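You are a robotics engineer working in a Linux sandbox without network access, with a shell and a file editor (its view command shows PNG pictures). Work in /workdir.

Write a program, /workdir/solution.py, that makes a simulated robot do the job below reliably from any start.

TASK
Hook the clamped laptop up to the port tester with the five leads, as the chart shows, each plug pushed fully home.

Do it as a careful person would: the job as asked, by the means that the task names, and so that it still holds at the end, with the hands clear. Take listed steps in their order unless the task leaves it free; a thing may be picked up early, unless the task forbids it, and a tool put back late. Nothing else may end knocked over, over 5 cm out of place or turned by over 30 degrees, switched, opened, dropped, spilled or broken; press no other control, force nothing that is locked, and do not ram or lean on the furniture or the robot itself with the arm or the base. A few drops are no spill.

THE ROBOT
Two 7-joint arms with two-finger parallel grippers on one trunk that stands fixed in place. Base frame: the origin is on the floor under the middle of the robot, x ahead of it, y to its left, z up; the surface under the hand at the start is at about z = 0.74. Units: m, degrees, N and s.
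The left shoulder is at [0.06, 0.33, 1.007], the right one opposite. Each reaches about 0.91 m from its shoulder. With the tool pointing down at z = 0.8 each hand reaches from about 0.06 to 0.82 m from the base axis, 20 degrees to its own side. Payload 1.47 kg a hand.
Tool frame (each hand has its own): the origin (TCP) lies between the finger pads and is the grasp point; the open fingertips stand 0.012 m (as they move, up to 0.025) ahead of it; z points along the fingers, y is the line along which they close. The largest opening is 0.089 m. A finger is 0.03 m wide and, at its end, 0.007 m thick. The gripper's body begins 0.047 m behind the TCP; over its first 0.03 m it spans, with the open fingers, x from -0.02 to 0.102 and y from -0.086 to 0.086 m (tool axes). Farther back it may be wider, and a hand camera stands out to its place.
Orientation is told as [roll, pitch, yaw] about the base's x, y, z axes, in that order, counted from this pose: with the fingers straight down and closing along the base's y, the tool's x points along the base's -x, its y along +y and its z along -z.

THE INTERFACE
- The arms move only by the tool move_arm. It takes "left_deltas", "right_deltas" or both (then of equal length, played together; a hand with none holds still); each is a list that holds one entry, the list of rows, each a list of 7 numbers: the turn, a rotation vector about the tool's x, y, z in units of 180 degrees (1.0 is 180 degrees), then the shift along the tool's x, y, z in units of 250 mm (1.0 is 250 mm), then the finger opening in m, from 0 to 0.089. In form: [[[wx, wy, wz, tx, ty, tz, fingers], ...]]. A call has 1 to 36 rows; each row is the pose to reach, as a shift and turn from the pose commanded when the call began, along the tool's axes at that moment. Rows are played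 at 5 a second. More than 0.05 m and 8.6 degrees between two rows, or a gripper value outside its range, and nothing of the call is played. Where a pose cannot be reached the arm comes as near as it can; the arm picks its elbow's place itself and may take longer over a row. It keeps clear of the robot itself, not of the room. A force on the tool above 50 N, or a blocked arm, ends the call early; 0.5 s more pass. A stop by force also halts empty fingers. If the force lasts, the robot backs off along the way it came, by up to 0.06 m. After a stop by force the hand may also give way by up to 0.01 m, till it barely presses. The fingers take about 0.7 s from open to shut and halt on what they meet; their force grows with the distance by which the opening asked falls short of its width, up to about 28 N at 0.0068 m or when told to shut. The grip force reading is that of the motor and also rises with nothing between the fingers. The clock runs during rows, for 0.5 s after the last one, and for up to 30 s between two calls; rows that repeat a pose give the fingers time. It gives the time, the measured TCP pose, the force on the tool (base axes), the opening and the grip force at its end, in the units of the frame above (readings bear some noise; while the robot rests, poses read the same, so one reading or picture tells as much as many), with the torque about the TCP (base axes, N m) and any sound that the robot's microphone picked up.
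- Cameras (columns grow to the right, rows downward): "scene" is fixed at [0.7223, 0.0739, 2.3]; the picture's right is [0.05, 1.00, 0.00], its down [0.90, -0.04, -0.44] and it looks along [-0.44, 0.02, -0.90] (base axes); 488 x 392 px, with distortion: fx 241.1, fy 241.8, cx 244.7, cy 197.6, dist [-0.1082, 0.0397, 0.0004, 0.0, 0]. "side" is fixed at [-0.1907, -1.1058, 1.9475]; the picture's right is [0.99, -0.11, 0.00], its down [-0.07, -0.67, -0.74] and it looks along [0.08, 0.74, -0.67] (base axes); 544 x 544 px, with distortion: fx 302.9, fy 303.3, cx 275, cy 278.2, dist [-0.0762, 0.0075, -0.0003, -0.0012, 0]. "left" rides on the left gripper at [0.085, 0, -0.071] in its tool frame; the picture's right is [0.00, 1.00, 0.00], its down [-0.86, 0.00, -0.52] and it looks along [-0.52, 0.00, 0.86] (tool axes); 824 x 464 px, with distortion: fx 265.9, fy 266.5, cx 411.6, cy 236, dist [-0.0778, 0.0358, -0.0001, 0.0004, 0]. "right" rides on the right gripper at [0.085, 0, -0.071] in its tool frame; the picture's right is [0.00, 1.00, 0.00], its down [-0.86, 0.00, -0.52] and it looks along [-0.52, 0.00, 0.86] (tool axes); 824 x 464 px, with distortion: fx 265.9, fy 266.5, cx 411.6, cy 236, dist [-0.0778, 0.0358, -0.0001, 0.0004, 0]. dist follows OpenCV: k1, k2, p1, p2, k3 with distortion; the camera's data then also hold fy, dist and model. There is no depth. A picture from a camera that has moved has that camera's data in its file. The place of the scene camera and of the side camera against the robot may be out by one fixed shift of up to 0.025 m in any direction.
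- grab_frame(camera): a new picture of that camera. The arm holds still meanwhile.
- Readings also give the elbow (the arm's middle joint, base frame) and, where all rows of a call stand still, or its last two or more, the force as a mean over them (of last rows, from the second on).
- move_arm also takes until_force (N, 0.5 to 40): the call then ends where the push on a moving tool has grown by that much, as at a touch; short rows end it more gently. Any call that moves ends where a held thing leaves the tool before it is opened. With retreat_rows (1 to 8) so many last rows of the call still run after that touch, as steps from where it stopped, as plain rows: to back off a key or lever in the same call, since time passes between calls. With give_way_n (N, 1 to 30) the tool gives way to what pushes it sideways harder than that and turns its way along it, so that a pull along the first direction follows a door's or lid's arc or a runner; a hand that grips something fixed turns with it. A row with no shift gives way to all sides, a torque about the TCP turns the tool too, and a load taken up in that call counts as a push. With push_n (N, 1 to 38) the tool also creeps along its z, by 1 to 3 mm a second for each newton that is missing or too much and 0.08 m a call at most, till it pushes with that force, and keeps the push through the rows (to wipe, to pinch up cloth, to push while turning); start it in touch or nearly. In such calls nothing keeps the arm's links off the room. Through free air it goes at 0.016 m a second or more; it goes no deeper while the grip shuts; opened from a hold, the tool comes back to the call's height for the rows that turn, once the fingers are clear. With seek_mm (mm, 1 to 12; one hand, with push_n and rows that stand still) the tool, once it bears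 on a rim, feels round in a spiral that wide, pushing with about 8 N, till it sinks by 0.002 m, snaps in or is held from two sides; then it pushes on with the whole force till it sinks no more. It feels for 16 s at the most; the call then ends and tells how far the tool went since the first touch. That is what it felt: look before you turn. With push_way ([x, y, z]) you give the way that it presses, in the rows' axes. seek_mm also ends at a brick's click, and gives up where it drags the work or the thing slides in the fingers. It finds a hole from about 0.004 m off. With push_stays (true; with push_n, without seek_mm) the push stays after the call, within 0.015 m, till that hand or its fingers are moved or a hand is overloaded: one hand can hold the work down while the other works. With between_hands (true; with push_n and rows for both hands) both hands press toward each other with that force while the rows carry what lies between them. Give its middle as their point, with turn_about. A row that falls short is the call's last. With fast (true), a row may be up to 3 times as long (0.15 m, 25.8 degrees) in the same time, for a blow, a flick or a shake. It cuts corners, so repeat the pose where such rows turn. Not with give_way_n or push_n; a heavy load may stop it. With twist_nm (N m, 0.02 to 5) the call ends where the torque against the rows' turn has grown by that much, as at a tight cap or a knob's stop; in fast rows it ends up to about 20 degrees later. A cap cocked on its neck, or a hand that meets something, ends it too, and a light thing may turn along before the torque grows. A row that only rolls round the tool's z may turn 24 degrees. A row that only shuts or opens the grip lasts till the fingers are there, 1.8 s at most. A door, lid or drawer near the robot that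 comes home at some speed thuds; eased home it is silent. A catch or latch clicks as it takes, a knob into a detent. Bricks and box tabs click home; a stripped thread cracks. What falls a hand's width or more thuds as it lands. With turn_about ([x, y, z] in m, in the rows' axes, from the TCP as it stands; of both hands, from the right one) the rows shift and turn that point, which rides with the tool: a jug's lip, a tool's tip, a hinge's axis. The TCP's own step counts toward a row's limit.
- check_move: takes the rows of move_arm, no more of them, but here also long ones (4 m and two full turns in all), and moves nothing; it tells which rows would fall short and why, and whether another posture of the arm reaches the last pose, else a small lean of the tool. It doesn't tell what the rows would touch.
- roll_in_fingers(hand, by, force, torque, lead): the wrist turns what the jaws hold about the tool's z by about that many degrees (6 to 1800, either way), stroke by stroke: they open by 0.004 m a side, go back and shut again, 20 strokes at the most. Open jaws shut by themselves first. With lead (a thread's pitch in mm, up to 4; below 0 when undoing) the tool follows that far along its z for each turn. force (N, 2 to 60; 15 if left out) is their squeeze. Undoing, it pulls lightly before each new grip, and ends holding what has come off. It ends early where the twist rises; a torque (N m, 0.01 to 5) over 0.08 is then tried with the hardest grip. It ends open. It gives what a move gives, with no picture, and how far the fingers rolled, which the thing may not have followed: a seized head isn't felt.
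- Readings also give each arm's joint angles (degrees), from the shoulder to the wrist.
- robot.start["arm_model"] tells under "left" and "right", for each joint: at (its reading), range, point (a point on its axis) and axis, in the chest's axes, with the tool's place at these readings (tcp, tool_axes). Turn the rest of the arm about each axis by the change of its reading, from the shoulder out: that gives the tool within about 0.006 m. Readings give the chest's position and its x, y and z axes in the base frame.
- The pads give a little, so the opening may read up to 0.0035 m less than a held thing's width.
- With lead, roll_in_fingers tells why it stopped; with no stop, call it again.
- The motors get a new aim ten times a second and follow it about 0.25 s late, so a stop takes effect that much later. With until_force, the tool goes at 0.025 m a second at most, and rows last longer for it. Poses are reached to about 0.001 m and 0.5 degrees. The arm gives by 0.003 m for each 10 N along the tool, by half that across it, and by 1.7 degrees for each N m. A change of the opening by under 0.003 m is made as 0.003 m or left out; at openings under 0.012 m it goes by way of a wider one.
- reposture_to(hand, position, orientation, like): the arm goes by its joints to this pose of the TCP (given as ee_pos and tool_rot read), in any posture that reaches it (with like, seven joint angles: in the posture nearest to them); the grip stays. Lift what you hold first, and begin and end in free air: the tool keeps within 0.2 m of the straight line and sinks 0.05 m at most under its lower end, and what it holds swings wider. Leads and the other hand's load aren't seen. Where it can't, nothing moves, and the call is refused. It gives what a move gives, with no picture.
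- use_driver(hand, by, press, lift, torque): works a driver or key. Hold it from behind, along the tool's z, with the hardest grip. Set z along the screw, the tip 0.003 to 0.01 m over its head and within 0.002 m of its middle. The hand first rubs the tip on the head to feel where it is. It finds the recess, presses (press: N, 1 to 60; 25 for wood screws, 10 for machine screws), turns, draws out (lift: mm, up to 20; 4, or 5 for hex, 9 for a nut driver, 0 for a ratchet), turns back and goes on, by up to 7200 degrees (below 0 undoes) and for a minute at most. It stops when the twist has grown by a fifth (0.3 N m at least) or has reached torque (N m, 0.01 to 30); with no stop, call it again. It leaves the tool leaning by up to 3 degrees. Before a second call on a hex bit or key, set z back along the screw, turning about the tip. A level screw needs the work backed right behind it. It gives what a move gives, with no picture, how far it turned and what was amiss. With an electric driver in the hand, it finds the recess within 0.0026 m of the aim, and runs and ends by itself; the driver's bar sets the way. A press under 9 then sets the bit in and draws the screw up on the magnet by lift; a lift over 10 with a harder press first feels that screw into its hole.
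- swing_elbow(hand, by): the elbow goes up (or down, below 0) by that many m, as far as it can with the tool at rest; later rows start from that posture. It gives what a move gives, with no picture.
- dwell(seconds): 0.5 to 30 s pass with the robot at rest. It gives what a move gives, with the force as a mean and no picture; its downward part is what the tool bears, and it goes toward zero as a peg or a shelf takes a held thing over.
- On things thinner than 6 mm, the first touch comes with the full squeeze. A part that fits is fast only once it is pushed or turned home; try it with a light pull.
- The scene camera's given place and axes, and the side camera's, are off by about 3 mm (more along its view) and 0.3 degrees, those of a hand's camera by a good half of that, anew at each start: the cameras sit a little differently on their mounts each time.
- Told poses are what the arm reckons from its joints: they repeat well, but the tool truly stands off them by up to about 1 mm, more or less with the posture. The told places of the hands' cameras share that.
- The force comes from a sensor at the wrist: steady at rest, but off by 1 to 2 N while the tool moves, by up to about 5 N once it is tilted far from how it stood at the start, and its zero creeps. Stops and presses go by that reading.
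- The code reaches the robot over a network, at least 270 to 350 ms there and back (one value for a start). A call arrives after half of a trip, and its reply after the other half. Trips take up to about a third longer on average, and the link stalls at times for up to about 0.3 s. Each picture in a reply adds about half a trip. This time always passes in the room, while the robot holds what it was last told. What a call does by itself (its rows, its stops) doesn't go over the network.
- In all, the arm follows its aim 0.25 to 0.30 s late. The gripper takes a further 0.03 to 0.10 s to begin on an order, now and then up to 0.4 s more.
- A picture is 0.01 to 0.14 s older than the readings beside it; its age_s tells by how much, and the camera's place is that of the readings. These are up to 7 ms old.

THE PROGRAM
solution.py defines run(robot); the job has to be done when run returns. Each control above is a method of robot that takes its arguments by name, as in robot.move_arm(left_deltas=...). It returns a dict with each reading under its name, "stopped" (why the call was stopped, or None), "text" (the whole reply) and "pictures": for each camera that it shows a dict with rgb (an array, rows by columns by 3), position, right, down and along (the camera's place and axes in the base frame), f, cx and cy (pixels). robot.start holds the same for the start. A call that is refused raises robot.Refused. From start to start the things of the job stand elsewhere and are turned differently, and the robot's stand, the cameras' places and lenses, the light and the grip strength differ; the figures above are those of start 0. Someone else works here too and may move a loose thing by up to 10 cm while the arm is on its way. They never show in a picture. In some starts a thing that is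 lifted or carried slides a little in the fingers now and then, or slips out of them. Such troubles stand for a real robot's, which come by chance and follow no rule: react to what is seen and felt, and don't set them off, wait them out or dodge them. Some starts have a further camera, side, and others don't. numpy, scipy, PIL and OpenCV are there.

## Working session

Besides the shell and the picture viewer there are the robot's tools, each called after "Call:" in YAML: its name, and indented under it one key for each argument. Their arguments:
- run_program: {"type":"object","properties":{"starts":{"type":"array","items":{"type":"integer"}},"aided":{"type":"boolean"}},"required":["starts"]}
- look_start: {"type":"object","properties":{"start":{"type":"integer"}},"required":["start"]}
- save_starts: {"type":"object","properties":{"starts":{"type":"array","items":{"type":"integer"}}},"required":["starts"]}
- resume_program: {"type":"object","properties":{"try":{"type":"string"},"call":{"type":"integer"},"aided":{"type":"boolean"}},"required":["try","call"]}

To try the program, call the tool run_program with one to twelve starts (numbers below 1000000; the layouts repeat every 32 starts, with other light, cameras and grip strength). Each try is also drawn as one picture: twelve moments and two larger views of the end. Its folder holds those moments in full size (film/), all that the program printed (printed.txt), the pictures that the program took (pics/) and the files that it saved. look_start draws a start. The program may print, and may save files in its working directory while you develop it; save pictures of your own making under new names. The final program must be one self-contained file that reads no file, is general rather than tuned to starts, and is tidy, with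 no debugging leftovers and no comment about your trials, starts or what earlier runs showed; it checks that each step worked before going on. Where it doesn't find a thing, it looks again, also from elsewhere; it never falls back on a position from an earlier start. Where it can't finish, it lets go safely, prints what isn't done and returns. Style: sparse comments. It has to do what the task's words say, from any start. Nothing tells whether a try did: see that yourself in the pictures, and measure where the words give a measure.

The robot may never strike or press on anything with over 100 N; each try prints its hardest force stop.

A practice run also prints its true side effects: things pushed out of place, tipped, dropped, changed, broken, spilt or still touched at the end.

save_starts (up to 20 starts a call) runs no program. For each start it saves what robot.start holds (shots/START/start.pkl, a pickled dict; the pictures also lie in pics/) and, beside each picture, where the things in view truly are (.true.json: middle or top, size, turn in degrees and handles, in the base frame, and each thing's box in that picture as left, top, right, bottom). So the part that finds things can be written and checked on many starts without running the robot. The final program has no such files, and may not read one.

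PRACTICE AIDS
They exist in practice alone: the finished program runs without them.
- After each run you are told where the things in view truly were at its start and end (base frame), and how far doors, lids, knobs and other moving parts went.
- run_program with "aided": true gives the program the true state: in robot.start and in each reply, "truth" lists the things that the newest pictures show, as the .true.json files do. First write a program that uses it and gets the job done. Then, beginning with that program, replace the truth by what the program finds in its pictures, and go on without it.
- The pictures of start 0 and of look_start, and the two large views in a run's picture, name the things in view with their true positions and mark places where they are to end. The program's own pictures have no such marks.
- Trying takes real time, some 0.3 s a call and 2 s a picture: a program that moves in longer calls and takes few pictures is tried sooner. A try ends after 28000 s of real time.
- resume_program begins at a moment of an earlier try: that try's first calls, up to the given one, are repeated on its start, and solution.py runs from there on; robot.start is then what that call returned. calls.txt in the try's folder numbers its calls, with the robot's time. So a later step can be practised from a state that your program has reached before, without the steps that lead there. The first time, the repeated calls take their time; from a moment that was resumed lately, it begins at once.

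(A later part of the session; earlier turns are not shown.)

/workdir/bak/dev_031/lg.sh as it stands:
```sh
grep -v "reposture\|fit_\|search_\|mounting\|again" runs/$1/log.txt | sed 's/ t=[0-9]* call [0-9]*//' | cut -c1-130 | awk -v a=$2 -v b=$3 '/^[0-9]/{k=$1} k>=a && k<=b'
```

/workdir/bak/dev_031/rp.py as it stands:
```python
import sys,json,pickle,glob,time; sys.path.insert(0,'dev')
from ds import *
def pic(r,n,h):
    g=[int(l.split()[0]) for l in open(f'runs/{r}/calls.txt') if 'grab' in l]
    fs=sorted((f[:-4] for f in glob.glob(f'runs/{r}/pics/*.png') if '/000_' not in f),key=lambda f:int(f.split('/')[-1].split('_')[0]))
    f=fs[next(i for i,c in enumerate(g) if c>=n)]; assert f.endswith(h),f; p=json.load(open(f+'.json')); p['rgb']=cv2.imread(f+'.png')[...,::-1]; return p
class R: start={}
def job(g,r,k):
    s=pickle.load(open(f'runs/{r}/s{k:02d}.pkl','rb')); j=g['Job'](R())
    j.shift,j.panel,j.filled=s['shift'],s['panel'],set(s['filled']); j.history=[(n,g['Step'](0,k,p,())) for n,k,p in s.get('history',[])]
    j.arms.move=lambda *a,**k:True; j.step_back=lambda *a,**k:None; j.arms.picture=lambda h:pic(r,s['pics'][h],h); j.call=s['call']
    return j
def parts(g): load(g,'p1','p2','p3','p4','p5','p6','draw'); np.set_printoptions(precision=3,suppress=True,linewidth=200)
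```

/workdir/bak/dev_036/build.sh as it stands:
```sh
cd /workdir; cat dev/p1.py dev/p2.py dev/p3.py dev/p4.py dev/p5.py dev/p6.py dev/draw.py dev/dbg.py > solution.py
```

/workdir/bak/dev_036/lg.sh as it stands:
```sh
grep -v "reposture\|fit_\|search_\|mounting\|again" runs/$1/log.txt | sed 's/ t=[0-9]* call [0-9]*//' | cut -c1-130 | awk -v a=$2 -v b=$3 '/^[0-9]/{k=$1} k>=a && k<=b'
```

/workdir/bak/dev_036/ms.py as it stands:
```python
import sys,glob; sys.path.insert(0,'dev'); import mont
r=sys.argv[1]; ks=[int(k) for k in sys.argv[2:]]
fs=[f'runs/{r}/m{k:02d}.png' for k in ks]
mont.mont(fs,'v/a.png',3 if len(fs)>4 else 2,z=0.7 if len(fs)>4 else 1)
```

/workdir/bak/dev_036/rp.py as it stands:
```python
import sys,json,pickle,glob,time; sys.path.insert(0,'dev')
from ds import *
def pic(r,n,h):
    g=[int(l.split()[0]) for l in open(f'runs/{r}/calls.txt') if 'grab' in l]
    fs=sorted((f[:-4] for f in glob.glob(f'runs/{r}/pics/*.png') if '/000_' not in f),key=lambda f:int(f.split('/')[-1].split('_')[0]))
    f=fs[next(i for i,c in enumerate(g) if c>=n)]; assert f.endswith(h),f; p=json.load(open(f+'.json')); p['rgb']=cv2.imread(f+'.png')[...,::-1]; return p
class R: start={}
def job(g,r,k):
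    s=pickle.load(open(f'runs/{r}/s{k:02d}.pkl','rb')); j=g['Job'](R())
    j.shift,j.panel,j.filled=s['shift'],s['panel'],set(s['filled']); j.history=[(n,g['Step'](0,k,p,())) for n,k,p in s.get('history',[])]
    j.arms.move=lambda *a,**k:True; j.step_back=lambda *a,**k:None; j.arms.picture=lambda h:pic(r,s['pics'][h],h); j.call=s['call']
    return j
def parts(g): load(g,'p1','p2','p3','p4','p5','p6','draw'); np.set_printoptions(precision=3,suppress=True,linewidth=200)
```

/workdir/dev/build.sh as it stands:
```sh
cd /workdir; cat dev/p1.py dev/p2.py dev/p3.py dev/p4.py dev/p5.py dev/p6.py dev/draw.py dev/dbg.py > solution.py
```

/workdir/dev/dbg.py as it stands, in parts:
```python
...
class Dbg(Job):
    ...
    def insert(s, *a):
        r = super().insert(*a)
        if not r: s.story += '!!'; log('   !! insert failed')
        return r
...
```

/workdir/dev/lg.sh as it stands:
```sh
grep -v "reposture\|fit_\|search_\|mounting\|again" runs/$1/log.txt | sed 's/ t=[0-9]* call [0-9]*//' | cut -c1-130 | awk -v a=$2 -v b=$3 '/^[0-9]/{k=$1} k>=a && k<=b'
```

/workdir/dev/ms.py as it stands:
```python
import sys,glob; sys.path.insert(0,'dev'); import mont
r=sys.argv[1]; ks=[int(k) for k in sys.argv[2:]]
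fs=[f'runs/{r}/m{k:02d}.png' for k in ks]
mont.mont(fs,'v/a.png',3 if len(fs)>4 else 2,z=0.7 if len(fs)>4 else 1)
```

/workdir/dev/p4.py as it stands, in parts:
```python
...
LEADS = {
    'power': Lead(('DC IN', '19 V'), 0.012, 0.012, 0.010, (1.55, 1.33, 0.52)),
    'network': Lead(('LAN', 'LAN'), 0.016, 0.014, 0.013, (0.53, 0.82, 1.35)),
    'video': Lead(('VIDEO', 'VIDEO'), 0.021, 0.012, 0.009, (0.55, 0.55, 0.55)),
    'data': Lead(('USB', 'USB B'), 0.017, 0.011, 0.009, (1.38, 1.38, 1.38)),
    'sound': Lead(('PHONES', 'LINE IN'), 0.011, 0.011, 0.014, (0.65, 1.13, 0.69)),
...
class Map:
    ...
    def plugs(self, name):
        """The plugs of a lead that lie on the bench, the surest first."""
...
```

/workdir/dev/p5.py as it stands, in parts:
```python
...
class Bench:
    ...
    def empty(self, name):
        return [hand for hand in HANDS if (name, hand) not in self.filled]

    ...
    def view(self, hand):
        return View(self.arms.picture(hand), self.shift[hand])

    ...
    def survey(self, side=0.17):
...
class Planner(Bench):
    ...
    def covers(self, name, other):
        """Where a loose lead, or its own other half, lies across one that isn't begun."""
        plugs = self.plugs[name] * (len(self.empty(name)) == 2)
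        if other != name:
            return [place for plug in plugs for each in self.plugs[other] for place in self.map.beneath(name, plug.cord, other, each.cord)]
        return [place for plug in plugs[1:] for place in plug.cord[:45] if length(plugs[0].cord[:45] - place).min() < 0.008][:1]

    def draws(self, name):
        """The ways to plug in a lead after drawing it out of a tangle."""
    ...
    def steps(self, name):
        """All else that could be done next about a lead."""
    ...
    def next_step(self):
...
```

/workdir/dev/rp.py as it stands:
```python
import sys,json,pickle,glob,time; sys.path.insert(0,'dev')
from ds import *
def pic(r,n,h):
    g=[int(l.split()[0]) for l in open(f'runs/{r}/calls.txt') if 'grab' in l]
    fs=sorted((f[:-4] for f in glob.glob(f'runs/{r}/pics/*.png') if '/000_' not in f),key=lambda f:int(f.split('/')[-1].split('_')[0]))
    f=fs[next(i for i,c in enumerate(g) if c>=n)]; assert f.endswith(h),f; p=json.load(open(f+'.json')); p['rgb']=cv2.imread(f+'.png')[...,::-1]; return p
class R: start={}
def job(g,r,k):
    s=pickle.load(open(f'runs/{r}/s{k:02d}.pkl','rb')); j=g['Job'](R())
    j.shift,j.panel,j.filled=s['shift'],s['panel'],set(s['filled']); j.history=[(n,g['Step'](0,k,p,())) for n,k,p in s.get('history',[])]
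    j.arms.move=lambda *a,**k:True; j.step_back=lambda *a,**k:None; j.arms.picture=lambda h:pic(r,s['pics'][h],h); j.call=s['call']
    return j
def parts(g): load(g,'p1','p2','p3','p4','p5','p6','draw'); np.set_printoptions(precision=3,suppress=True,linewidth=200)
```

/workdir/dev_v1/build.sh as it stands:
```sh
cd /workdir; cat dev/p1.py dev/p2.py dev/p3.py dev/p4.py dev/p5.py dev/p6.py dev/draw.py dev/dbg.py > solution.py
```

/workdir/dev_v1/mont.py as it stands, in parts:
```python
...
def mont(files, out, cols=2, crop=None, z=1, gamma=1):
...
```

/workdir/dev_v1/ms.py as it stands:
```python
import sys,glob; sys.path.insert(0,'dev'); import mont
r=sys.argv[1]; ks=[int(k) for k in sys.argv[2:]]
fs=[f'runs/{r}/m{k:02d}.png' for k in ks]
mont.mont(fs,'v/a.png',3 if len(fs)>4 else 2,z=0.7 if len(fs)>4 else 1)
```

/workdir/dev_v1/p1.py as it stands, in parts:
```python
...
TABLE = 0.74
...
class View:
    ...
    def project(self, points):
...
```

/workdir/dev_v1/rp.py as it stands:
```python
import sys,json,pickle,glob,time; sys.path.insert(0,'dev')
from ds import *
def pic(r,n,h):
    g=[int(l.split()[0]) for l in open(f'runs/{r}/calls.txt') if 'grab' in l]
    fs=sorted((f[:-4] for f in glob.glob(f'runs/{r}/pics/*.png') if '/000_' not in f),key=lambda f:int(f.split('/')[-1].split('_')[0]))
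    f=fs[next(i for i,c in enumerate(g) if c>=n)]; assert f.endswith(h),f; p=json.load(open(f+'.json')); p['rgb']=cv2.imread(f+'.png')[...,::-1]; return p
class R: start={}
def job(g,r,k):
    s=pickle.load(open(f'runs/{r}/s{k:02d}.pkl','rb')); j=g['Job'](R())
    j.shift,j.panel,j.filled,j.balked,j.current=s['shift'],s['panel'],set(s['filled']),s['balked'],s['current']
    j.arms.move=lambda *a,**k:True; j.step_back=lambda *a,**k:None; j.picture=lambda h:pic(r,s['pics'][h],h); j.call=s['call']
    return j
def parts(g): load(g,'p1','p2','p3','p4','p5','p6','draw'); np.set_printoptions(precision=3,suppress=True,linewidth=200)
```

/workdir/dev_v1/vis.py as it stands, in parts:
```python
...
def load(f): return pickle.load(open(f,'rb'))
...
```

View /workdir/v/a.png

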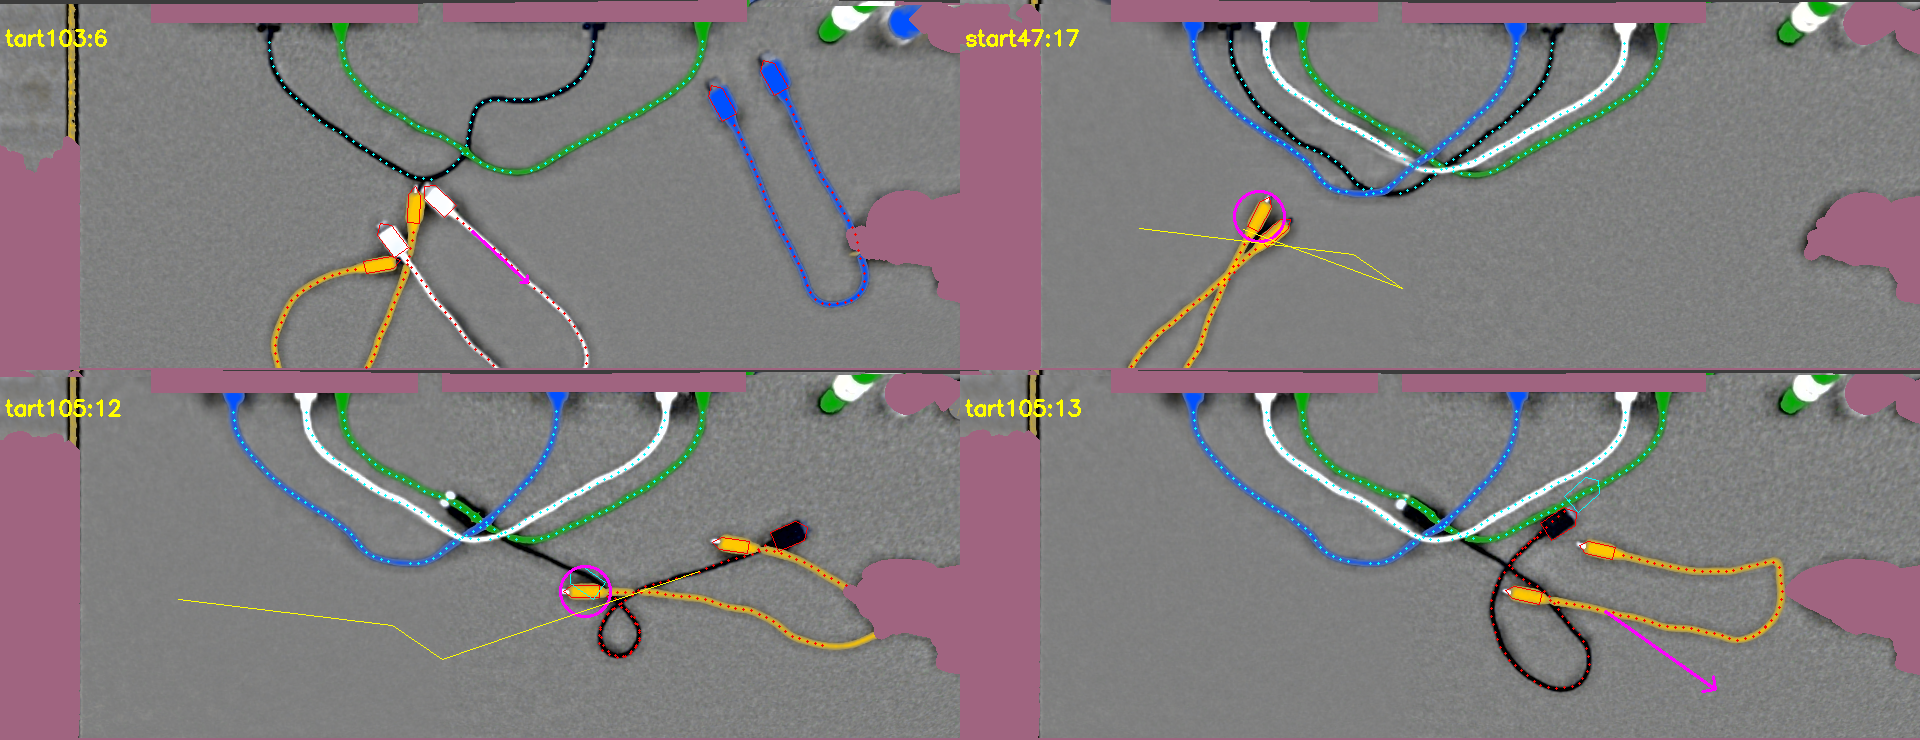

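```bash
cd /workdir && cat > dev/fuzz.py <<'E'
import sys,traceback; sys.path.insert(0,'dev')
from rp import *
parts(globals())
n=0
fs=[f for pat in sys.argv[1:] for f in sorted(glob.glob(f'runs/{pat}/s[0-9][0-9].pkl'))]
for f in fs:
    r,k=f.split('/')[1],int(f[-6:-4])
    try:
        j=job(globals(),r,k); pic(r,pickle.load(open(f,'rb'))['pics']['left'],'left')
    except Exception: continue
    try:
        j.survey(); j.next_step(); n+=1
        for name in LEADS:
            if j.plugs[name]: list(j.draws(name)); [j.covers(name,o) for o in LEADS]; len(j.empty(name))==1 and list(j.steps(name))
    except Exception: print(r,k,traceback.format_exc()[-400:],flush=True)
print('done',n,flush=True)
E
(OMP_NUM_THREADS=1 OPENBLAS_NUM_THREADS=1 nice python dev/fuzz.py '035*' '03[0-4]*' '02[5-9]*' > fuzz.txt 2>&1 &) ; sh dev/build.sh
```

```text
(no output)
```

Call:
run_program:
  starts: [103,135,106,107,108,110,111,132]

```text
start 103: the program ran to its end; ended at 1939 s after 895 calls; force stops 0; side effects: care cloth was pushed out of place; picture: runs/038_start103/film.png
truly, at the start (base frame, m): power lead middle [0.417, 0.219, 0.743]; power plug middle [0.549, 0.262, 0.746], turned -81.0 degrees; power plug middle [0.553, 0.2, 0.746], turned -83.0 degrees; network lead middle [0.492, -0.262, 0.743]; network plug middle [0.602, -0.176, 0.747], turned -64.0 degrees; network plug middle [0.628, -0.228, 0.747], turned -64.0 degrees; video lead middle [0.506, 0.069, 0.744]; video plug middle [0.618, 0.145, 0.746], turned -73.0 degrees; video plug middle [0.643, 0.092, 0.746], turned -71.0 degrees; data lead middle [0.526, 0.197, 0.744]; data plug middle [0.628, 0.277, 0.745], turned -71.0 degrees; data plug middle [0.666, 0.228, 0.745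], turned -65.0 degrees; sound lead middle [0.46, 0.037, 0.744]; sound plug middle [0.6, 0.027, 0.746], turned -101.0 degrees; sound plug middle [0.584, -0.027, 0.745], turned -106.0 degrees
truly, at the end (base frame, m): power lead middle [0.581, 0.194, 0.758]; power plug middle [0.67, 0.343, 0.782], turned -91.0 degrees; power plug middle [0.67, 0.017, 0.782], turned -93.0 degrees; network lead middle [0.573, 0.384, 0.757]; network plug middle [0.669, 0.311, 0.782], turned -94.0 degrees; network plug middle [0.524, 0.239, 0.751], turned -161.0 degrees; video lead middle [0.504, 0.226, 0.769]; video plug middle [0.428, 0.218, 0.759], turned -92.0 degrees; video plug middle [0.668, 0.273, 0.782], turned -78.0 degrees; data lead middle [0.581, 0.069, 0.761]; data plug middle [0.67, 0.243, 0.782], turned -88.0 degrees; data plug middle [0.67, -0.116, 0.782], turned -91.0 degrees; sound lead middle [0.58, 0.03, 0.762]; sound plug middle [0.673, 0.21, 0.782], turned -90.0 degrees; sound plug middle [0.673, -0.149, 0.782], turned -90.0 degrees; screen cloth middle [0.497, 0.245, 0.744], its own corners [[0.524, 0.43, 0.748], [0.463, 0.227, 0.741], [0.588, 0.073, 0.741], [0.359, 0.231, 0.741]], 52% lying open
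7 filled  Lv (nosnap) ds dv? dv? Iv? dd? dd? dd? Id? Id? Ip Ip? dn? dn? rn? In? In???PPPPPPPP?? (unseated)? Dv11^? Dv11^? Dv37^? Dv37^? Dv36^? Dv37^? Dv37^? Dv37PPPPPPP? Dv18^? Dv37^? Dv39^ (unseated)? Dv32? SdP? Dv15^? Dv15^? Dv34^? Dv18^? Dv35^? Dv22^? Dv35^? Dv26^? Dv29^? Dv32^? Dv35^? Dv34 (unseated)? InPPPPP? In (nosnap)!!? Dv12? Dv13? Dv10? Dv10? Dv13? Dv13? Dv13? Dv33? Lv!? Lv? Dn36? Dv15? Dv15? Dv15? Dv34? dn7 dn6 dn6 dn6 dn7 ds Is Is dn13 dn15

start 135: the program ran to its end; ended at 1724 s after 764 calls; force stops 0; side effects: none; picture: runs/038_start135/film.png
truly, at the start (base frame, m): power lead middle [0.417, 0.219, 0.743]; power plug middle [0.549, 0.262, 0.746], turned -81.0 degrees; power plug middle [0.553, 0.2, 0.746], turned -83.0 degrees; network lead middle [0.492, -0.262, 0.743]; network plug middle [0.602, -0.176, 0.747], turned -64.0 degrees; network plug middle [0.628, -0.228, 0.747], turned -64.0 degrees; video lead middle [0.506, 0.069, 0.744]; video plug middle [0.618, 0.145, 0.746], turned -73.0 degrees; video plug middle [0.643, 0.092, 0.746], turned -71.0 degrees; data lead middle [0.526, 0.197, 0.744]; data plug middle [0.628, 0.277, 0.745], turned -71.0 degrees; data plug middle [0.666, 0.228, 0.745], turned -65.0 degrees; sound lead middle [0.46, 0.037, 0.744]; sound plug middle [0.6, 0.027, 0.746], turned -101.0 degrees; sound plug middle [0.584, -0.027, 0.745], turned -106.0 degrees
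truly, at the end (base frame, m): power lead middle [0.565, 0.136, 0.759]; power plug middle [0.673, 0.291, 0.746], turned -67.0 degrees; power plug middle [0.671, 0.016, 0.782], turned -90.0 degrees; network lead middle [0.568, 0.14, 0.759]; network plug middle [0.671, 0.308, 0.782], turned -87.0 degrees; network plug middle [0.672, -0.017, 0.782], turned -90.0 degrees; video lead middle [0.571, 0.113, 0.759]; video plug middle [0.67, -0.05, 0.782], turned -90.0 degrees; video plug middle [0.668, 0.275, 0.783], turned 95.0 degrees; data lead middle [0.581, 0.057, 0.76]; data plug middle [0.67, 0.242, 0.781], turned -87.0 degrees; data plug middle [0.67, -0.116, 0.782], turned -90.0 degrees; sound lead middle [0.581, 0.028, 0.761]; sound plug middle [0.673, 0.21, 0.782], turned -90.0 degrees; sound plug middle [0.673, -0.149, 0.782], turned -90.0 degrees; screen cloth middle [0.49, -0.1, 0.748], its own corners [[0.531, 0.091, 0.75], [0.504, -0.096, 0.741], [0.569, -0.267, 0.741], [0.343, -0.113, 0.741]], 51% lying open
7 filled  Lv Iv ds ds Is Is dd dd dd Id Id dp Ip Ip dn dn dn dn rn In In (unseated)? Dp45 (unseated)? Dv39^? Dp45? Dv38^? Dv45^? Dv43^? Dp45? Dp44^? Dp44? Dp45? Dv43^ Dn35^? Dv42^? Dv46^? Dp45? Dv37^? Dv40^ Dn39? Dv22^? Dv46^ Dv41^ Dv43? Dv44? Dp45^? Dp48? Dp42^? Dv40^? Dp48^? Dp49^? Dp48^? Dp45? Dv39PPPPPPP? Dv39^? Dv41^ Dv43^ Dv42^ Dp41^ Dp41 Dp42^ Dp42 Dp42 Dp43^ Dn41^ Dn44^ Dv43^ Dv44^ Dn42^ Dn42^ Dv41^

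start 106: the program ran to its end; ended at 873 s after 407 calls; force stops 0; side effects: none; picture: runs/038_start106/film.png
truly, at the start (base frame, m): power lead middle [0.467, 0.105, 0.743]; power plug middle [0.594, 0.156, 0.746], turned -80.0 degrees; power plug middle [0.604, 0.099, 0.746], turned -80.0 degrees; network lead middle [0.542, -0.347, 0.743]; network plug middle [0.649, -0.258, 0.747], turned -62.0 degrees; network plug middle [0.676, -0.31, 0.747], turned -62.0 degrees; video lead middle [0.453, -0.068, 0.743]; video plug middle [0.59, -0.066, 0.746], turned -101.0 degrees; video plug middle [0.578, -0.123, 0.746], turned -101.0 degrees; data lead middle [0.539, 0.191, 0.743]; data plug middle [0.665, 0.236, 0.745], turned -77.0 degrees; data plug middle [0.678, 0.179, 0.745], turned -77.0 degrees; sound lead middle [0.52, -0.183, 0.743]; sound plug middle [0.649, -0.129, 0.745], turned -79.0 degrees; sound plug middle [0.66, -0.186, 0.745], turned -79.0 degrees; swab tube middle [0.725, -0.387, 0.784], turned -90.0 degrees
truly, at the end (base frame, m): power lead middle [0.619, 0.079, 0.76]; power plug middle [0.721, 0.243, 0.782], turned -90.0 degrees; power plug middle [0.721, -0.084, 0.782], turned -90.0 degrees; network lead middle [0.618, 0.046, 0.764]; network plug middle [0.722, 0.21, 0.782], turned -90.0 degrees; network plug middle [0.723, -0.116, 0.782], turned -90.0 degrees; video lead middle [0.619, 0.012, 0.759]; video plug middle [0.72, 0.176, 0.782], turned -90.0 degrees; video plug middle [0.721, -0.149, 0.782], turned -90.0 degrees; data lead middle [0.63, -0.035, 0.765]; data plug middle [0.72, 0.144, 0.781], turned -90.0 degrees; data plug middle [0.721, -0.216, 0.782], turned -90.0 degrees; sound lead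 middle [0.63, -0.069, 0.76]; sound plug middle [0.723, 0.11, 0.782], turned -89.0 degrees; sound plug middle [0.723, -0.249, 0.782], turned -90.0 degrees; swab tube middle [0.725, -0.387, 0.784], turned -90.0 degrees
10 filled  Is rs Is dv dv Iv dv Iv dp rp rp Ip Ip dd dd rd Id Id dn dn rn In dn InPPPPPPPPPP

start 107: the program ran to its end; ended at 816 s after 384 calls; force stops 0; side effects: none; picture: runs/038_start107/film.png
truly, at the start (base frame, m): power lead middle [0.573, 0.091, 0.743]; power plug middle [0.703, 0.136, 0.746], turned -83.0 degrees; power plug middle [0.71, 0.078, 0.746], turned -83.0 degrees; network lead middle [0.596, -0.443, 0.744]; network plug middle [0.689, -0.339, 0.747], turned -54.0 degrees; network plug middle [0.723, -0.386, 0.747], turned -54.0 degrees; video lead middle [0.488, -0.025, 0.743]; video plug middle [0.625, -0.04, 0.746], turned -109.0 degrees; video plug middle [0.606, -0.095, 0.746], turned -109.0 degrees; data lead middle [0.574, 0.275, 0.743]; data plug middle [0.711, 0.277, 0.745], turned -101.0 degrees; data plug middle [0.7, 0.22, 0.745], turned -101.0 degrees; sound lead middle [0.51, -0.207, 0.743]; sound plug middle [0.644, -0.169, 0.745], turned -86.0 degrees; sound plug middle [0.648, -0.227, 0.745], turned -86.0 degrees
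truly, at the end (base frame, m): power lead middle [0.619, 0.031, 0.76]; power plug middle [0.721, 0.193, 0.782], turned -90.0 degrees; power plug middle [0.721, -0.134, 0.782], turned -90.0 degrees; network lead middle [0.619, -0.003, 0.766]; network plug middle [0.722, 0.16, 0.782], turned -90.0 degrees; network plug middle [0.723, -0.166, 0.782], turned -90.0 degrees; video lead middle [0.621, -0.036, 0.758]; video plug middle [0.72, 0.127, 0.782], turned -90.0 degrees; video plug middle [0.721, -0.199, 0.782], turned -90.0 degrees; data lead middle [0.631, -0.088, 0.765]; data plug middle [0.72, 0.094, 0.782], turned -90.0 degrees; data plug middle [0.721, -0.266, 0.782], turned -90.0 degrees; sound lead middle [0.63, -0.119, 0.761]; sound plug middle [0.723, 0.06, 0.782], turned -89.0 degrees; sound plug middle [0.723, -0.299, 0.782], turned -90.0 degrees; screen cloth middle [0.513, -0.128, 0.752], its own corners [[0.55, 0.046, 0.749], [0.534, -0.101, 0.741], [0.563, -0.279, 0.741], [0.391, -0.2, 0.741]], 38% lying open
10 filled  Iv Iv ds Is Is dp dp Ip Ip dd dd rd Id Id dn dn dn dn dn rn In dn InPPPPPPPPPP

start 108: the program ran to its end; ended at 712 s after 341 calls; force stops 0; side effects: none; picture: runs/038_start108/film.png
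truly, at the start (base frame, m): power lead middle [0.456, 0.115, 0.743]; power plug middle [0.586, 0.161, 0.746], turned -83.0 degrees; power plug middle [0.593, 0.104, 0.746], turned -82.0 degrees; network lead middle [0.571, -0.348, 0.743]; network plug middle [0.695, -0.285, 0.747], turned -75.0 degrees; network plug middle [0.71, -0.341, 0.747], turned -75.0 degrees; video lead middle [0.487, -0.059, 0.744]; video plug middle [0.615, -0.002, 0.746], turned -70.0 degrees; video plug middle [0.617, -0.04, 0.746], turned -70.0 degrees; data lead middle [0.487, 0.237, 0.743]; data plug middle [0.606, 0.305, 0.745], turned -73.0 degrees; data plug middle [0.623, 0.25, 0.745], turned -73.0 degrees; sound lead middle [0.542, -0.129, 0.743]; sound plug middle [0.681, -0.121, 0.745], turned -95.0 degrees; sound plug middle [0.672, -0.177, 0.745], turned -99.0 degrees
truly, at the end (base frame, m): power lead middle [0.619, 0.08, 0.76]; power plug middle [0.721, 0.242, 0.782], turned -90.0 degrees; power plug middle [0.721, -0.084, 0.782], turned -91.0 degrees; network lead middle [0.618, 0.048, 0.763]; network plug middle [0.722, 0.21, 0.782], turned -92.0 degrees; network plug middle [0.722, -0.116, 0.782], turned -92.0 degrees; video lead middle [0.621, 0.013, 0.758]; video plug middle [0.72, 0.176, 0.782], turned -90.0 degrees; video plug middle [0.721, -0.15, 0.782], turned -90.0 degrees; data lead middle [0.63, -0.036, 0.765]; data plug middle [0.721, 0.143, 0.782], turned -90.0 degrees; data plug middle [0.72, -0.216, 0.782], turned -90.0 degrees; sound lead middle [0.63, -0.069, 0.762]; sound plug middle [0.723, 0.11, 0.782], turned -90.0 degrees; sound plug middle [0.723, -0.249, 0.782], turned -90.0 degrees; swab tube middle [0.725, -0.387, 0.784], turned -90.0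 degrees
10 filled  Iv Iv dp Ip Ip ds ds Is Is dd rd Id Id dn dn dn rn In InPPPPPPPPPP

start 110: the program ran to its end; ended at 1030 s after 466 calls; force stops 0; side effects: none; picture: runs/038_start110/film.png
truly, at the start (base frame, m): power lead middle [0.467, 0.199, 0.743]; power plug middle [0.598, 0.157, 0.746], turned -120.0 degrees; power plug middle [0.569, 0.107, 0.746], turned -120.0 degrees; network lead middle [0.443, -0.298, 0.743]; network plug middle [0.579, -0.272, 0.747], turned -91.0 degrees; network plug middle [0.578, -0.33, 0.747], turned -91.0 degrees; video lead middle [0.479, -0.026, 0.743]; video plug middle [0.595, 0.047, 0.746], turned -70.0 degrees; video plug middle [0.615, -0.007, 0.746], turned -70.0 degrees; data lead middle [0.336, 0.188, 0.743]; data plug middle [0.448, 0.269, 0.746], turned -67.0 degrees; data plug middle [0.469, 0.215, 0.746], turned -64.0 degrees; sound lead middle [0.425, -0.202, 0.743]; sound plug middle [0.54, -0.122, 0.745], turned -67.0 degrees; sound plug middle [0.562, -0.176, 0.745], turned -67.0 degrees; swab tube middle [0.625, -0.387, 0.784], turned -90.0 degrees
truly, at the end (base frame, m): power lead middle [0.518, 0.08, 0.763]; power plug middle [0.62, 0.243, 0.782], turned -89.0 degrees; power plug middle [0.621, -0.084, 0.782], turned -91.0 degrees; network lead middle [0.519, 0.048, 0.761]; network plug middle [0.622, 0.209, 0.782], turned -90.0 degrees; network plug middle [0.623, -0.116, 0.782], turned -90.0 degrees; video lead middle [0.521, 0.015, 0.761]; video plug middle [0.62, 0.176, 0.782], turned -90.0 degrees; video plug middle [0.621, -0.15, 0.782], turned -90.0 degrees; data lead middle [0.53, -0.037, 0.765]; data plug middle [0.62, 0.144, 0.782], turned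 -90.0 degrees; data plug middle [0.621, -0.216, 0.782], turned -90.0 degrees; sound lead middle [0.53, -0.069, 0.762]; sound plug middle [0.623, 0.111, 0.782], turned -89.0 degrees; sound plug middle [0.623, -0.249, 0.782], turned -90.0 degrees; swab tube middle [0.625, -0.387, 0.784], turned -90.0 degrees
10 filled  dv Iv (nosnap)!! dv? rv dv dv Iv dv dv dv Iv (nosnap) (nosnap)!!^ dv Iv (nosnap) ds Is Is dn rn In In dd dd Id Id dp dp Ip IpPPPPPPPPPP

start 111: the program ran to its end; ended at 683 s after 323 calls; force stops 0; side effects: none; picture: runs/038_start111/film.png
truly, at the start (base frame, m): power lead middle [0.379, 0.154, 0.744]; power plug middle [0.511, 0.11, 0.746], turned -124.0 degrees; power plug middle [0.476, 0.06, 0.746], turned -114.0 degrees; network lead middle [0.447, -0.245, 0.743]; network plug middle [0.584, -0.225, 0.747], turned -94.0 degrees; network plug middle [0.581, -0.283, 0.747], turned -94.0 degrees; video lead middle [0.441, -0.021, 0.743]; video plug middle [0.56, 0.048, 0.746], turned -72.0 degrees; video plug middle [0.578, -0.007, 0.746], turned -72.0 degrees; data lead middle [0.323, 0.158, 0.744]; data plug middle [0.435, 0.238, 0.746], turned -67.0 degrees; data plug middle [0.456, 0.185, 0.745], turned -72.0 degrees; sound lead middle [0.427, -0.107, 0.743]; sound plug middle [0.565, -0.081, 0.745], turned -91.0 degrees; sound plug middle [0.563, -0.139, 0.745], turned -91.0 degrees
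truly, at the end (base frame, m): power lead middle [0.519, 0.079, 0.761]; power plug middle [0.621, 0.243, 0.782], turned -90.0 degrees; power plug middle [0.621, -0.084, 0.782], turned -90.0 degrees; network lead middle [0.519, 0.046, 0.762]; network plug middle [0.622, 0.209, 0.782], turned -90.0 degrees; network plug middle [0.623, -0.117, 0.782], turned -90.0 degrees; video lead middle [0.52, 0.014, 0.757]; video plug middle [0.62, 0.177, 0.782], turned -90.0 degrees; video plug middle [0.62, -0.15, 0.782], turned -90.0 degrees; data lead middle [0.53, -0.036, 0.763]; data plug middle [0.62, 0.143, 0.782], turned -90.0 degrees; data plug middle [0.621, -0.216, 0.782], turned -90.0 degrees; sound lead middle [0.53, -0.07, 0.761]; sound plug middle [0.623, 0.11, 0.782], turned -89.0 degrees; sound plug middle [0.623, -0.249, 0.782], turned -90.0 degrees; swab tube middle [0.625, -0.387, 0.784], turned -90.0 degrees
10 filled  Iv Iv ds Is ds Is Ld Id (nosnap) dp dp Ip Ip dn dn rn In InPPPPPPPPPP

start 132: the program ran to its end; ended at 1191 s after 540 calls; force stops 1, the hardest at 50 N; side effects: none; picture: runs/038_start132/film.png
truly, at the start (base frame, m): power lead middle [0.298, -0.005, 0.741]; power plug middle [0.433, 0.019, 0.746], turned -92.0 degrees; power plug middle [0.431, -0.039, 0.746], turned -92.0 degrees; network lead middle [0.438, -0.336, 0.744]; network plug middle [0.577, -0.317, 0.747], turned -92.0 degrees; network plug middle [0.571, -0.374, 0.747], turned -92.0 degrees; video lead middle [0.383, 0.006, 0.745]; video plug middle [0.518, -0.008, 0.746], turned -112.0 degrees; video plug middle [0.497, -0.062, 0.746], turned -112.0 degrees; data lead middle [0.479, 0.095, 0.743]; data plug middle [0.6, 0.159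, 0.745], turned -75.0 degrees; data plug middle [0.615, 0.103, 0.745], turned -75.0 degrees; sound lead middle [0.421, -0.26, 0.744]; sound plug middle [0.52, -0.163, 0.745], turned -54.0 degrees; sound plug middle [0.554, -0.21, 0.745], turned -58.0 degrees; swab tube middle [0.625, -0.437, 0.784], turned -90.0 degrees
truly, at the end (base frame, m): power lead middle [0.521, 0.033, 0.759]; power plug middle [0.621, 0.192, 0.782], turned -90.0 degrees; power plug middle [0.621, -0.134, 0.782], turned -90.0 degrees; network lead middle [0.552, 0.019, 0.777]; network plug middle [0.622, -0.166, 0.782], turned -93.0 degrees; network plug middle [0.622, 0.159, 0.781], turned 90.0 degrees; video lead middle [0.52, -0.042, 0.757]; video plug middle [0.62, 0.126, 0.782], turned -90.0 degrees; video plug middle [0.62, -0.2, 0.782], turned -90.0 degrees; data lead middle [0.532, -0.087, 0.761]; data plug middle [0.62, 0.093, 0.782], turned -90.0 degrees; data plug middle [0.62, -0.266, 0.782], turned -90.0 degrees; sound lead middle [0.53, -0.119, 0.762]; sound plug middle [0.623, 0.06, 0.782], turned -89.0 degrees; sound plug middle [0.623, -0.299, 0.782], turned -91.0 degrees; swab tube middle [0.625, -0.437, 0.784], turned -90.0 degrees
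10 filled  Iv Iv Ip dp Ip dd dd rd Id dd Id dn Ln In (nosnap)!!^ dn^ dn dn dn In (nosnap)!!^ dn In (nosnap)!!^ In (nosnap)!!^ dn5 dn In (nosnap)!!^ In (nosnap) ds ds ds Is IsPPPPPPPPPP
```

```bash
cd /workdir; cat fuzz.txt; sh dev/lg.sh 038_start107 14 24; python dev/ms.py 038_start107 14 15 16 17 18 19 20 21 22
```

```text
done 725
14 drag network c2.7 right (0.18 -0.39 -141)>(0.31 -0.37 -151)
15 drag network c1.2 right (0.15 -0.38 10)>(0.18 -0.39 10)
16 drag network c2.3 right (0.22 -0.35 18)>(0.25 -0.35 14)
17 drag network c1.7 right (0.22 -0.40 -155)>(0.25 -0.41 -155)
18 drag network c1.7 right (0.20 -0.39 14)>(0.23 -0.39 10)
19 relay network c3.3 (0.19 -0.34 27) ('right', 180, 0)  >(0.23 -0.03 35)
20 plug_in network c0.2 (0.09 -0.35 -37) right 
21 drag network c1.4 right (0.21 -0.04 -82)>(0.23 -0.12 -97)
22 plug_in network c0.3 (0.22 -0.05 80) left 
```

View /workdir/v/a.png

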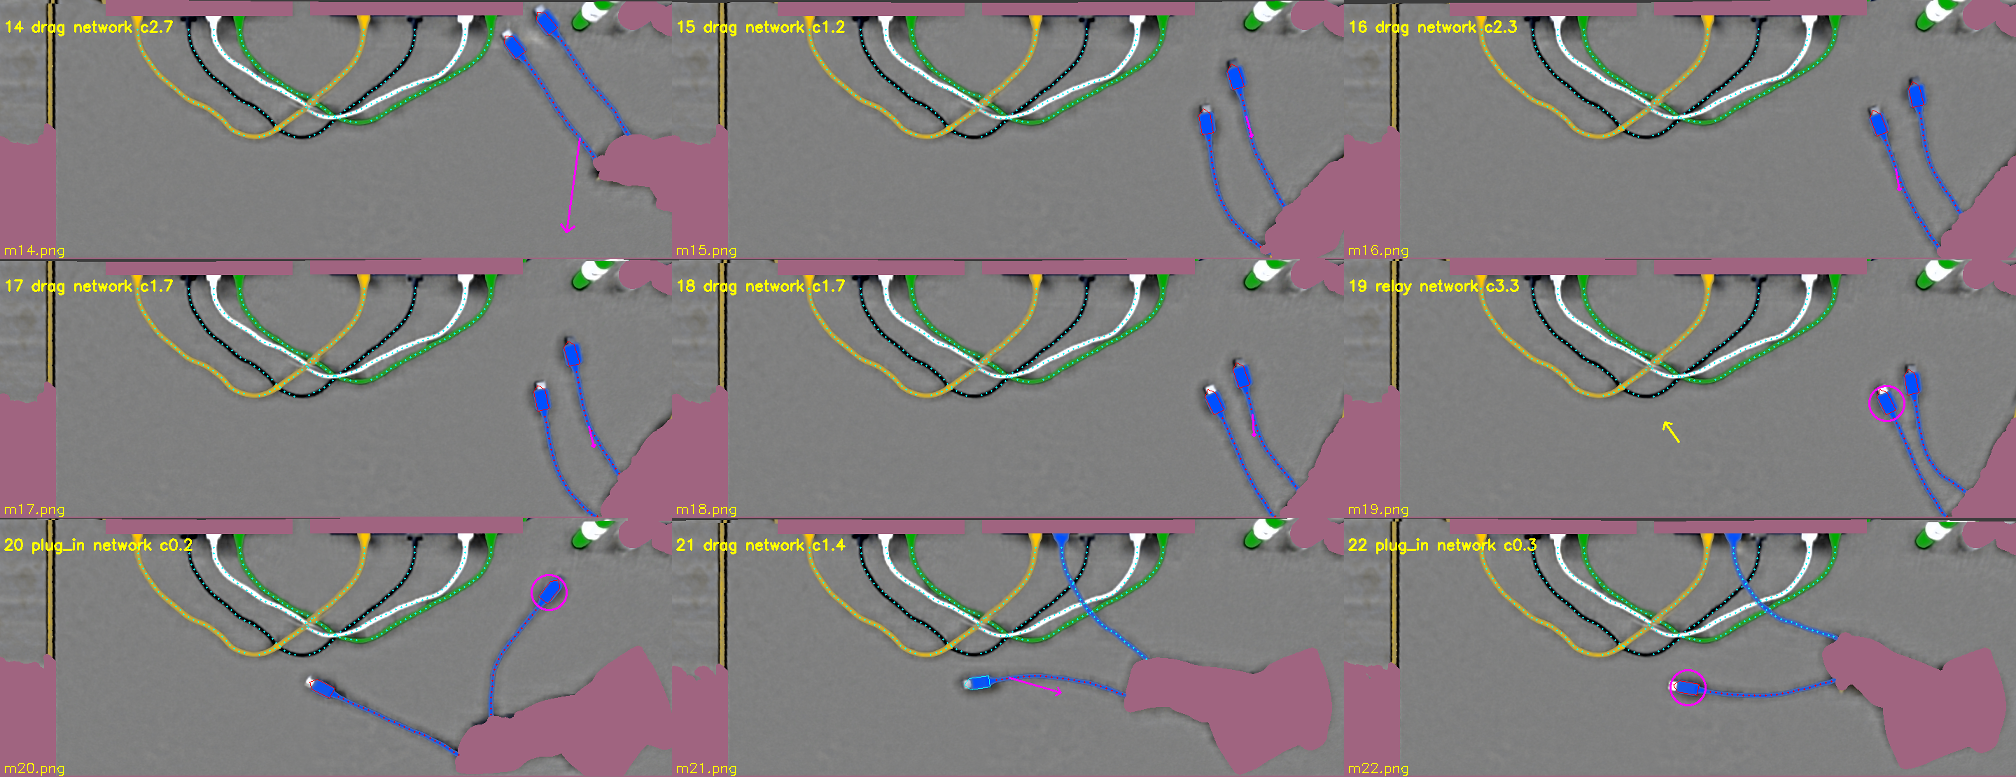

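```bash
cd /workdir && cat > dev/t25.py <<'E'
import sys; sys.path.insert(0,'dev')
from rp import *
parts(globals())
ims=[]
for a in sys.argv[1:]:
    r,k,d,y=a.split(':'); j=job(globals(),r,int(k)); v=j.view('right')
    c=np.array([j.face-float(d),j.middle+float(y),TABLE+0.005])
    u=np.arange(0.09,-0.09,-0.0003); g=c+np.stack(np.broadcast_arrays(u[:,None],u[None,:],0*u[:,None]),-1)
    uv=v.project(g).astype(np.float32); im=cv2.remap(v.rgb,uv[...,0],uv[...,1],cv2.INTER_CUBIC)
    im=np.ascontiguousarray(np.clip(im,0,255).astype(np.uint8)[...,::-1]); cv2.putText(im,a,(5,20),0,0.6,(0,255,255),2); ims.append(im)
mont.mont(ims,'v/a.png',3,z=1)
E
python dev/t25.py 038_start107:14:0.23:-0.43 038_start107:20:0.28:-0.28 038_start107:22:0.2:-0.25 038_start135:0:0.23:-0.42 038_start135:18:0.25:-0.35 038_start135:19:0.25:-0.25; sh dev/lg.sh 038_start135 13 21
```

```text
13 plug_in power c0.2 (0.23 -0.05 -82) right 
14 drag network c1.3 right (0.10 -0.36 25)>(0.14 -0.38 25)
15 drag network c1.1 right (0.14 -0.39 25)>(0.17 -0.40 25)
16 drag network c1.2 right (0.16 -0.41 25)>(0.18 -0.42 21)
17 drag network c1.2 left (0.31 -0.35 43)>(0.35 -0.34 43)
18 relay network c2.6 (0.12 -0.30 16) ('right', 0, -15)  >(0.23 -0.03 35)
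19 plug_in network c0.3 (0.12 -0.42 -48) right 
20 plug_in network c0.3 (0.23 -0.04 78) left 
  !! unseated {('power', 'left'), ('network', 'left')}
  !! survey 21 misses ['network']
21 drag power c44.5 left (0.13 0.15 64)>(0.31 -0.05 64)
  !! unseated {('video', 'left')}
  !! survey 22 misses ['network']
```

View /workdir/v/a.png

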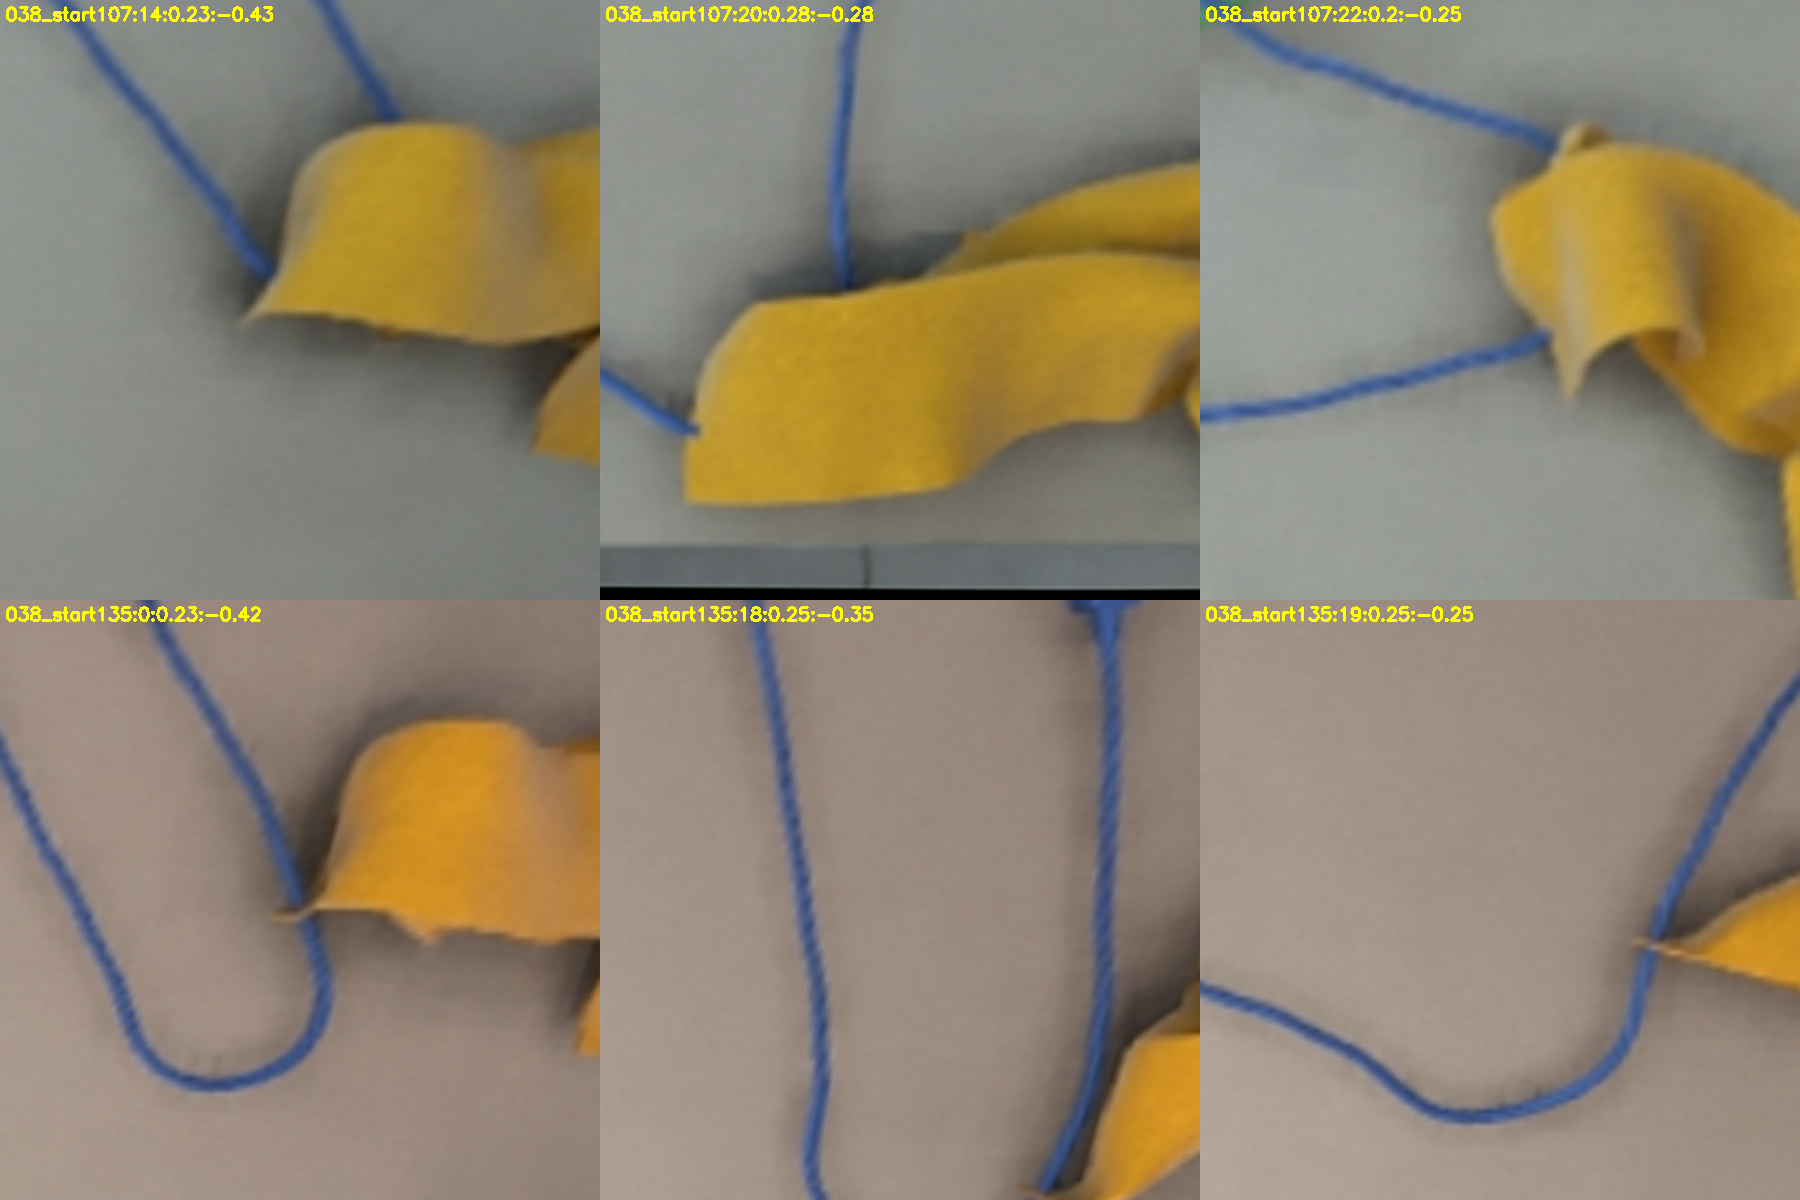

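```bash
cd /workdir && cat dev/bx.sh; cat dev/x11.py; cat dev/t23.py; ls shots | head -40; grep -l cloth shots/*/pics/*.true.json shots/*/*.true.json 2>/dev/null | head
```

```text
# bx.sh xfile run k : experiment build with the saved state of survey k
cd /workdir; cat dev/p1.py dev/p2.py dev/p3.py dev/p4.py dev/p5.py dev/p6.py dev/draw.py > solution.py
python - $2 $3 >> solution.py <<'P'
import sys,pickle
s=pickle.load(open(f'runs/{sys.argv[1]}/s{int(sys.argv[2]):02d}.pkl','rb'))
print('STATE=',dict(shift={k:v.tolist() for k,v in s['shift'].items()},panel={k:v.tolist() for k,v in s['panel'].items()},filled=sorted(s['filled'])))
print('call',s['call']-2,file=sys.stderr)
P
cat dev/$1.py >> solution.py

np.set_printoptions(precision=3,suppress=True,linewidth=200)
def restore(robot,s):
    j=Job(robot); j.shift={k:np.array(v) for k,v in s['shift'].items()}; j.panel={k:np.array(v) for k,v in s['panel'].items()}; j.filled=set(map(tuple,s['filled'])); return j
def run(robot):
    j=restore(robot,STATE); a=j.arms; j.survey(); name,step=j.next_step(); print(told(j,name,step))
    hand,start,end=step.details
    turn, level = attitude(start[1]), TABLE + FINGER - 0.0003
    a.opening[hand] = PINCH_OPENING
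    j.approach(hand, np.r_[start[0], TABLE + 0.12], turn)
    j.lower(hand, np.r_[start[0], level], turn); print(a.grip(hand,0))
    a.move({hand: (np.r_[start[0], level + 0.008], turn)}, step=0.01,settle=2)
    f0=np.array(a.reading[hand+'_force']); print(f0)
    n=int(length(end[0]-start[0])/0.008); out=[]
    for i in range(1,n+1):
        t=i/n
        a.move({hand:(np.r_[start[0]*(1-t)+end[0]*t,level+0.008],attitude(start[1]*(1-t)+end[1]*t))},step=0.004,until_force=1.5,settle=0)
        f=np.array(a.reading[hand+'_force'])-f0
        out.append('%d%s(%.1f %.1f %.1f)'%(i,'*' if a.reading['stopped'] else '',*f))
    print(' '.join(out))
    j.let_go(hand,PINCH_OPENING); j.survey(); im,P=draw(j.map,j.plugs,j.hung); cv2.imwrite('m00.png',im)
import sys,os,glob; sys.path.insert(0,'dev')
from rp import *
parts(globals())
ims={}
for r in sorted([os.path.basename(os.path.dirname(f)) for f in glob.glob('runs/0[123]*/s00.pkl') if f[5:8] in ('018','020','028','031')],key=lambda r:int(r[9:])%32):
    j=job(globals(),r,0); j.survey(); m=j.map; out=[]
    for name in LEADS:
        for p in j.plugs[name]:
            cs=[]
            for other in LEADS:
                for q in j.plugs[other] if other!=name else []:
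                    runs = [np.linspace(c[:-1], c[1:], 4, endpoint=False, axis=1).reshape(-1, 2) for c in (p.cord, q.cord)]
                    gaps = distance.cdist(*runs).min(1); labels, count = ndimage.label(gaps < 0.002)
                    for (i,) in ndimage.minimum_position(gaps, labels, range(1, count + 1)):
                        seen = [m.at(m.logs[..., k], runs[0][i:i + 1])[0] for k in range(3)]
                        cs.append((i//4,other[0],np.linalg.norm(np.log(LEADS[other].tint) - seen) - np.linalg.norm(np.log(LEADS[name].tint) - seen)))
            if cs: out.append(name[0]+':'+','.join(f'{i}{o}{v:+.1f}' for i,o,v in sorted(cs)))
    print(int(r[9:])%32,r[:3],' '.join(out))
    ims[int(r[9:])%32]=draw(m,{},{})[0][:,130:860].copy()
for k,i in ims.items(): cv2.putText(i,str(k),(5,45),0,1,(0,255,255),2)
mont.mont(list(ims.values()),'v/a.png',4,z=0.68)
0
1
10
11
12
13
14
15
2
3
4
5
6
7
8
9
shots/1/pics/000_left.true.json
shots/1/pics/000_right.true.json
shots/1/pics/000_scene.true.json
shots/1/pics/000_side.true.json
```

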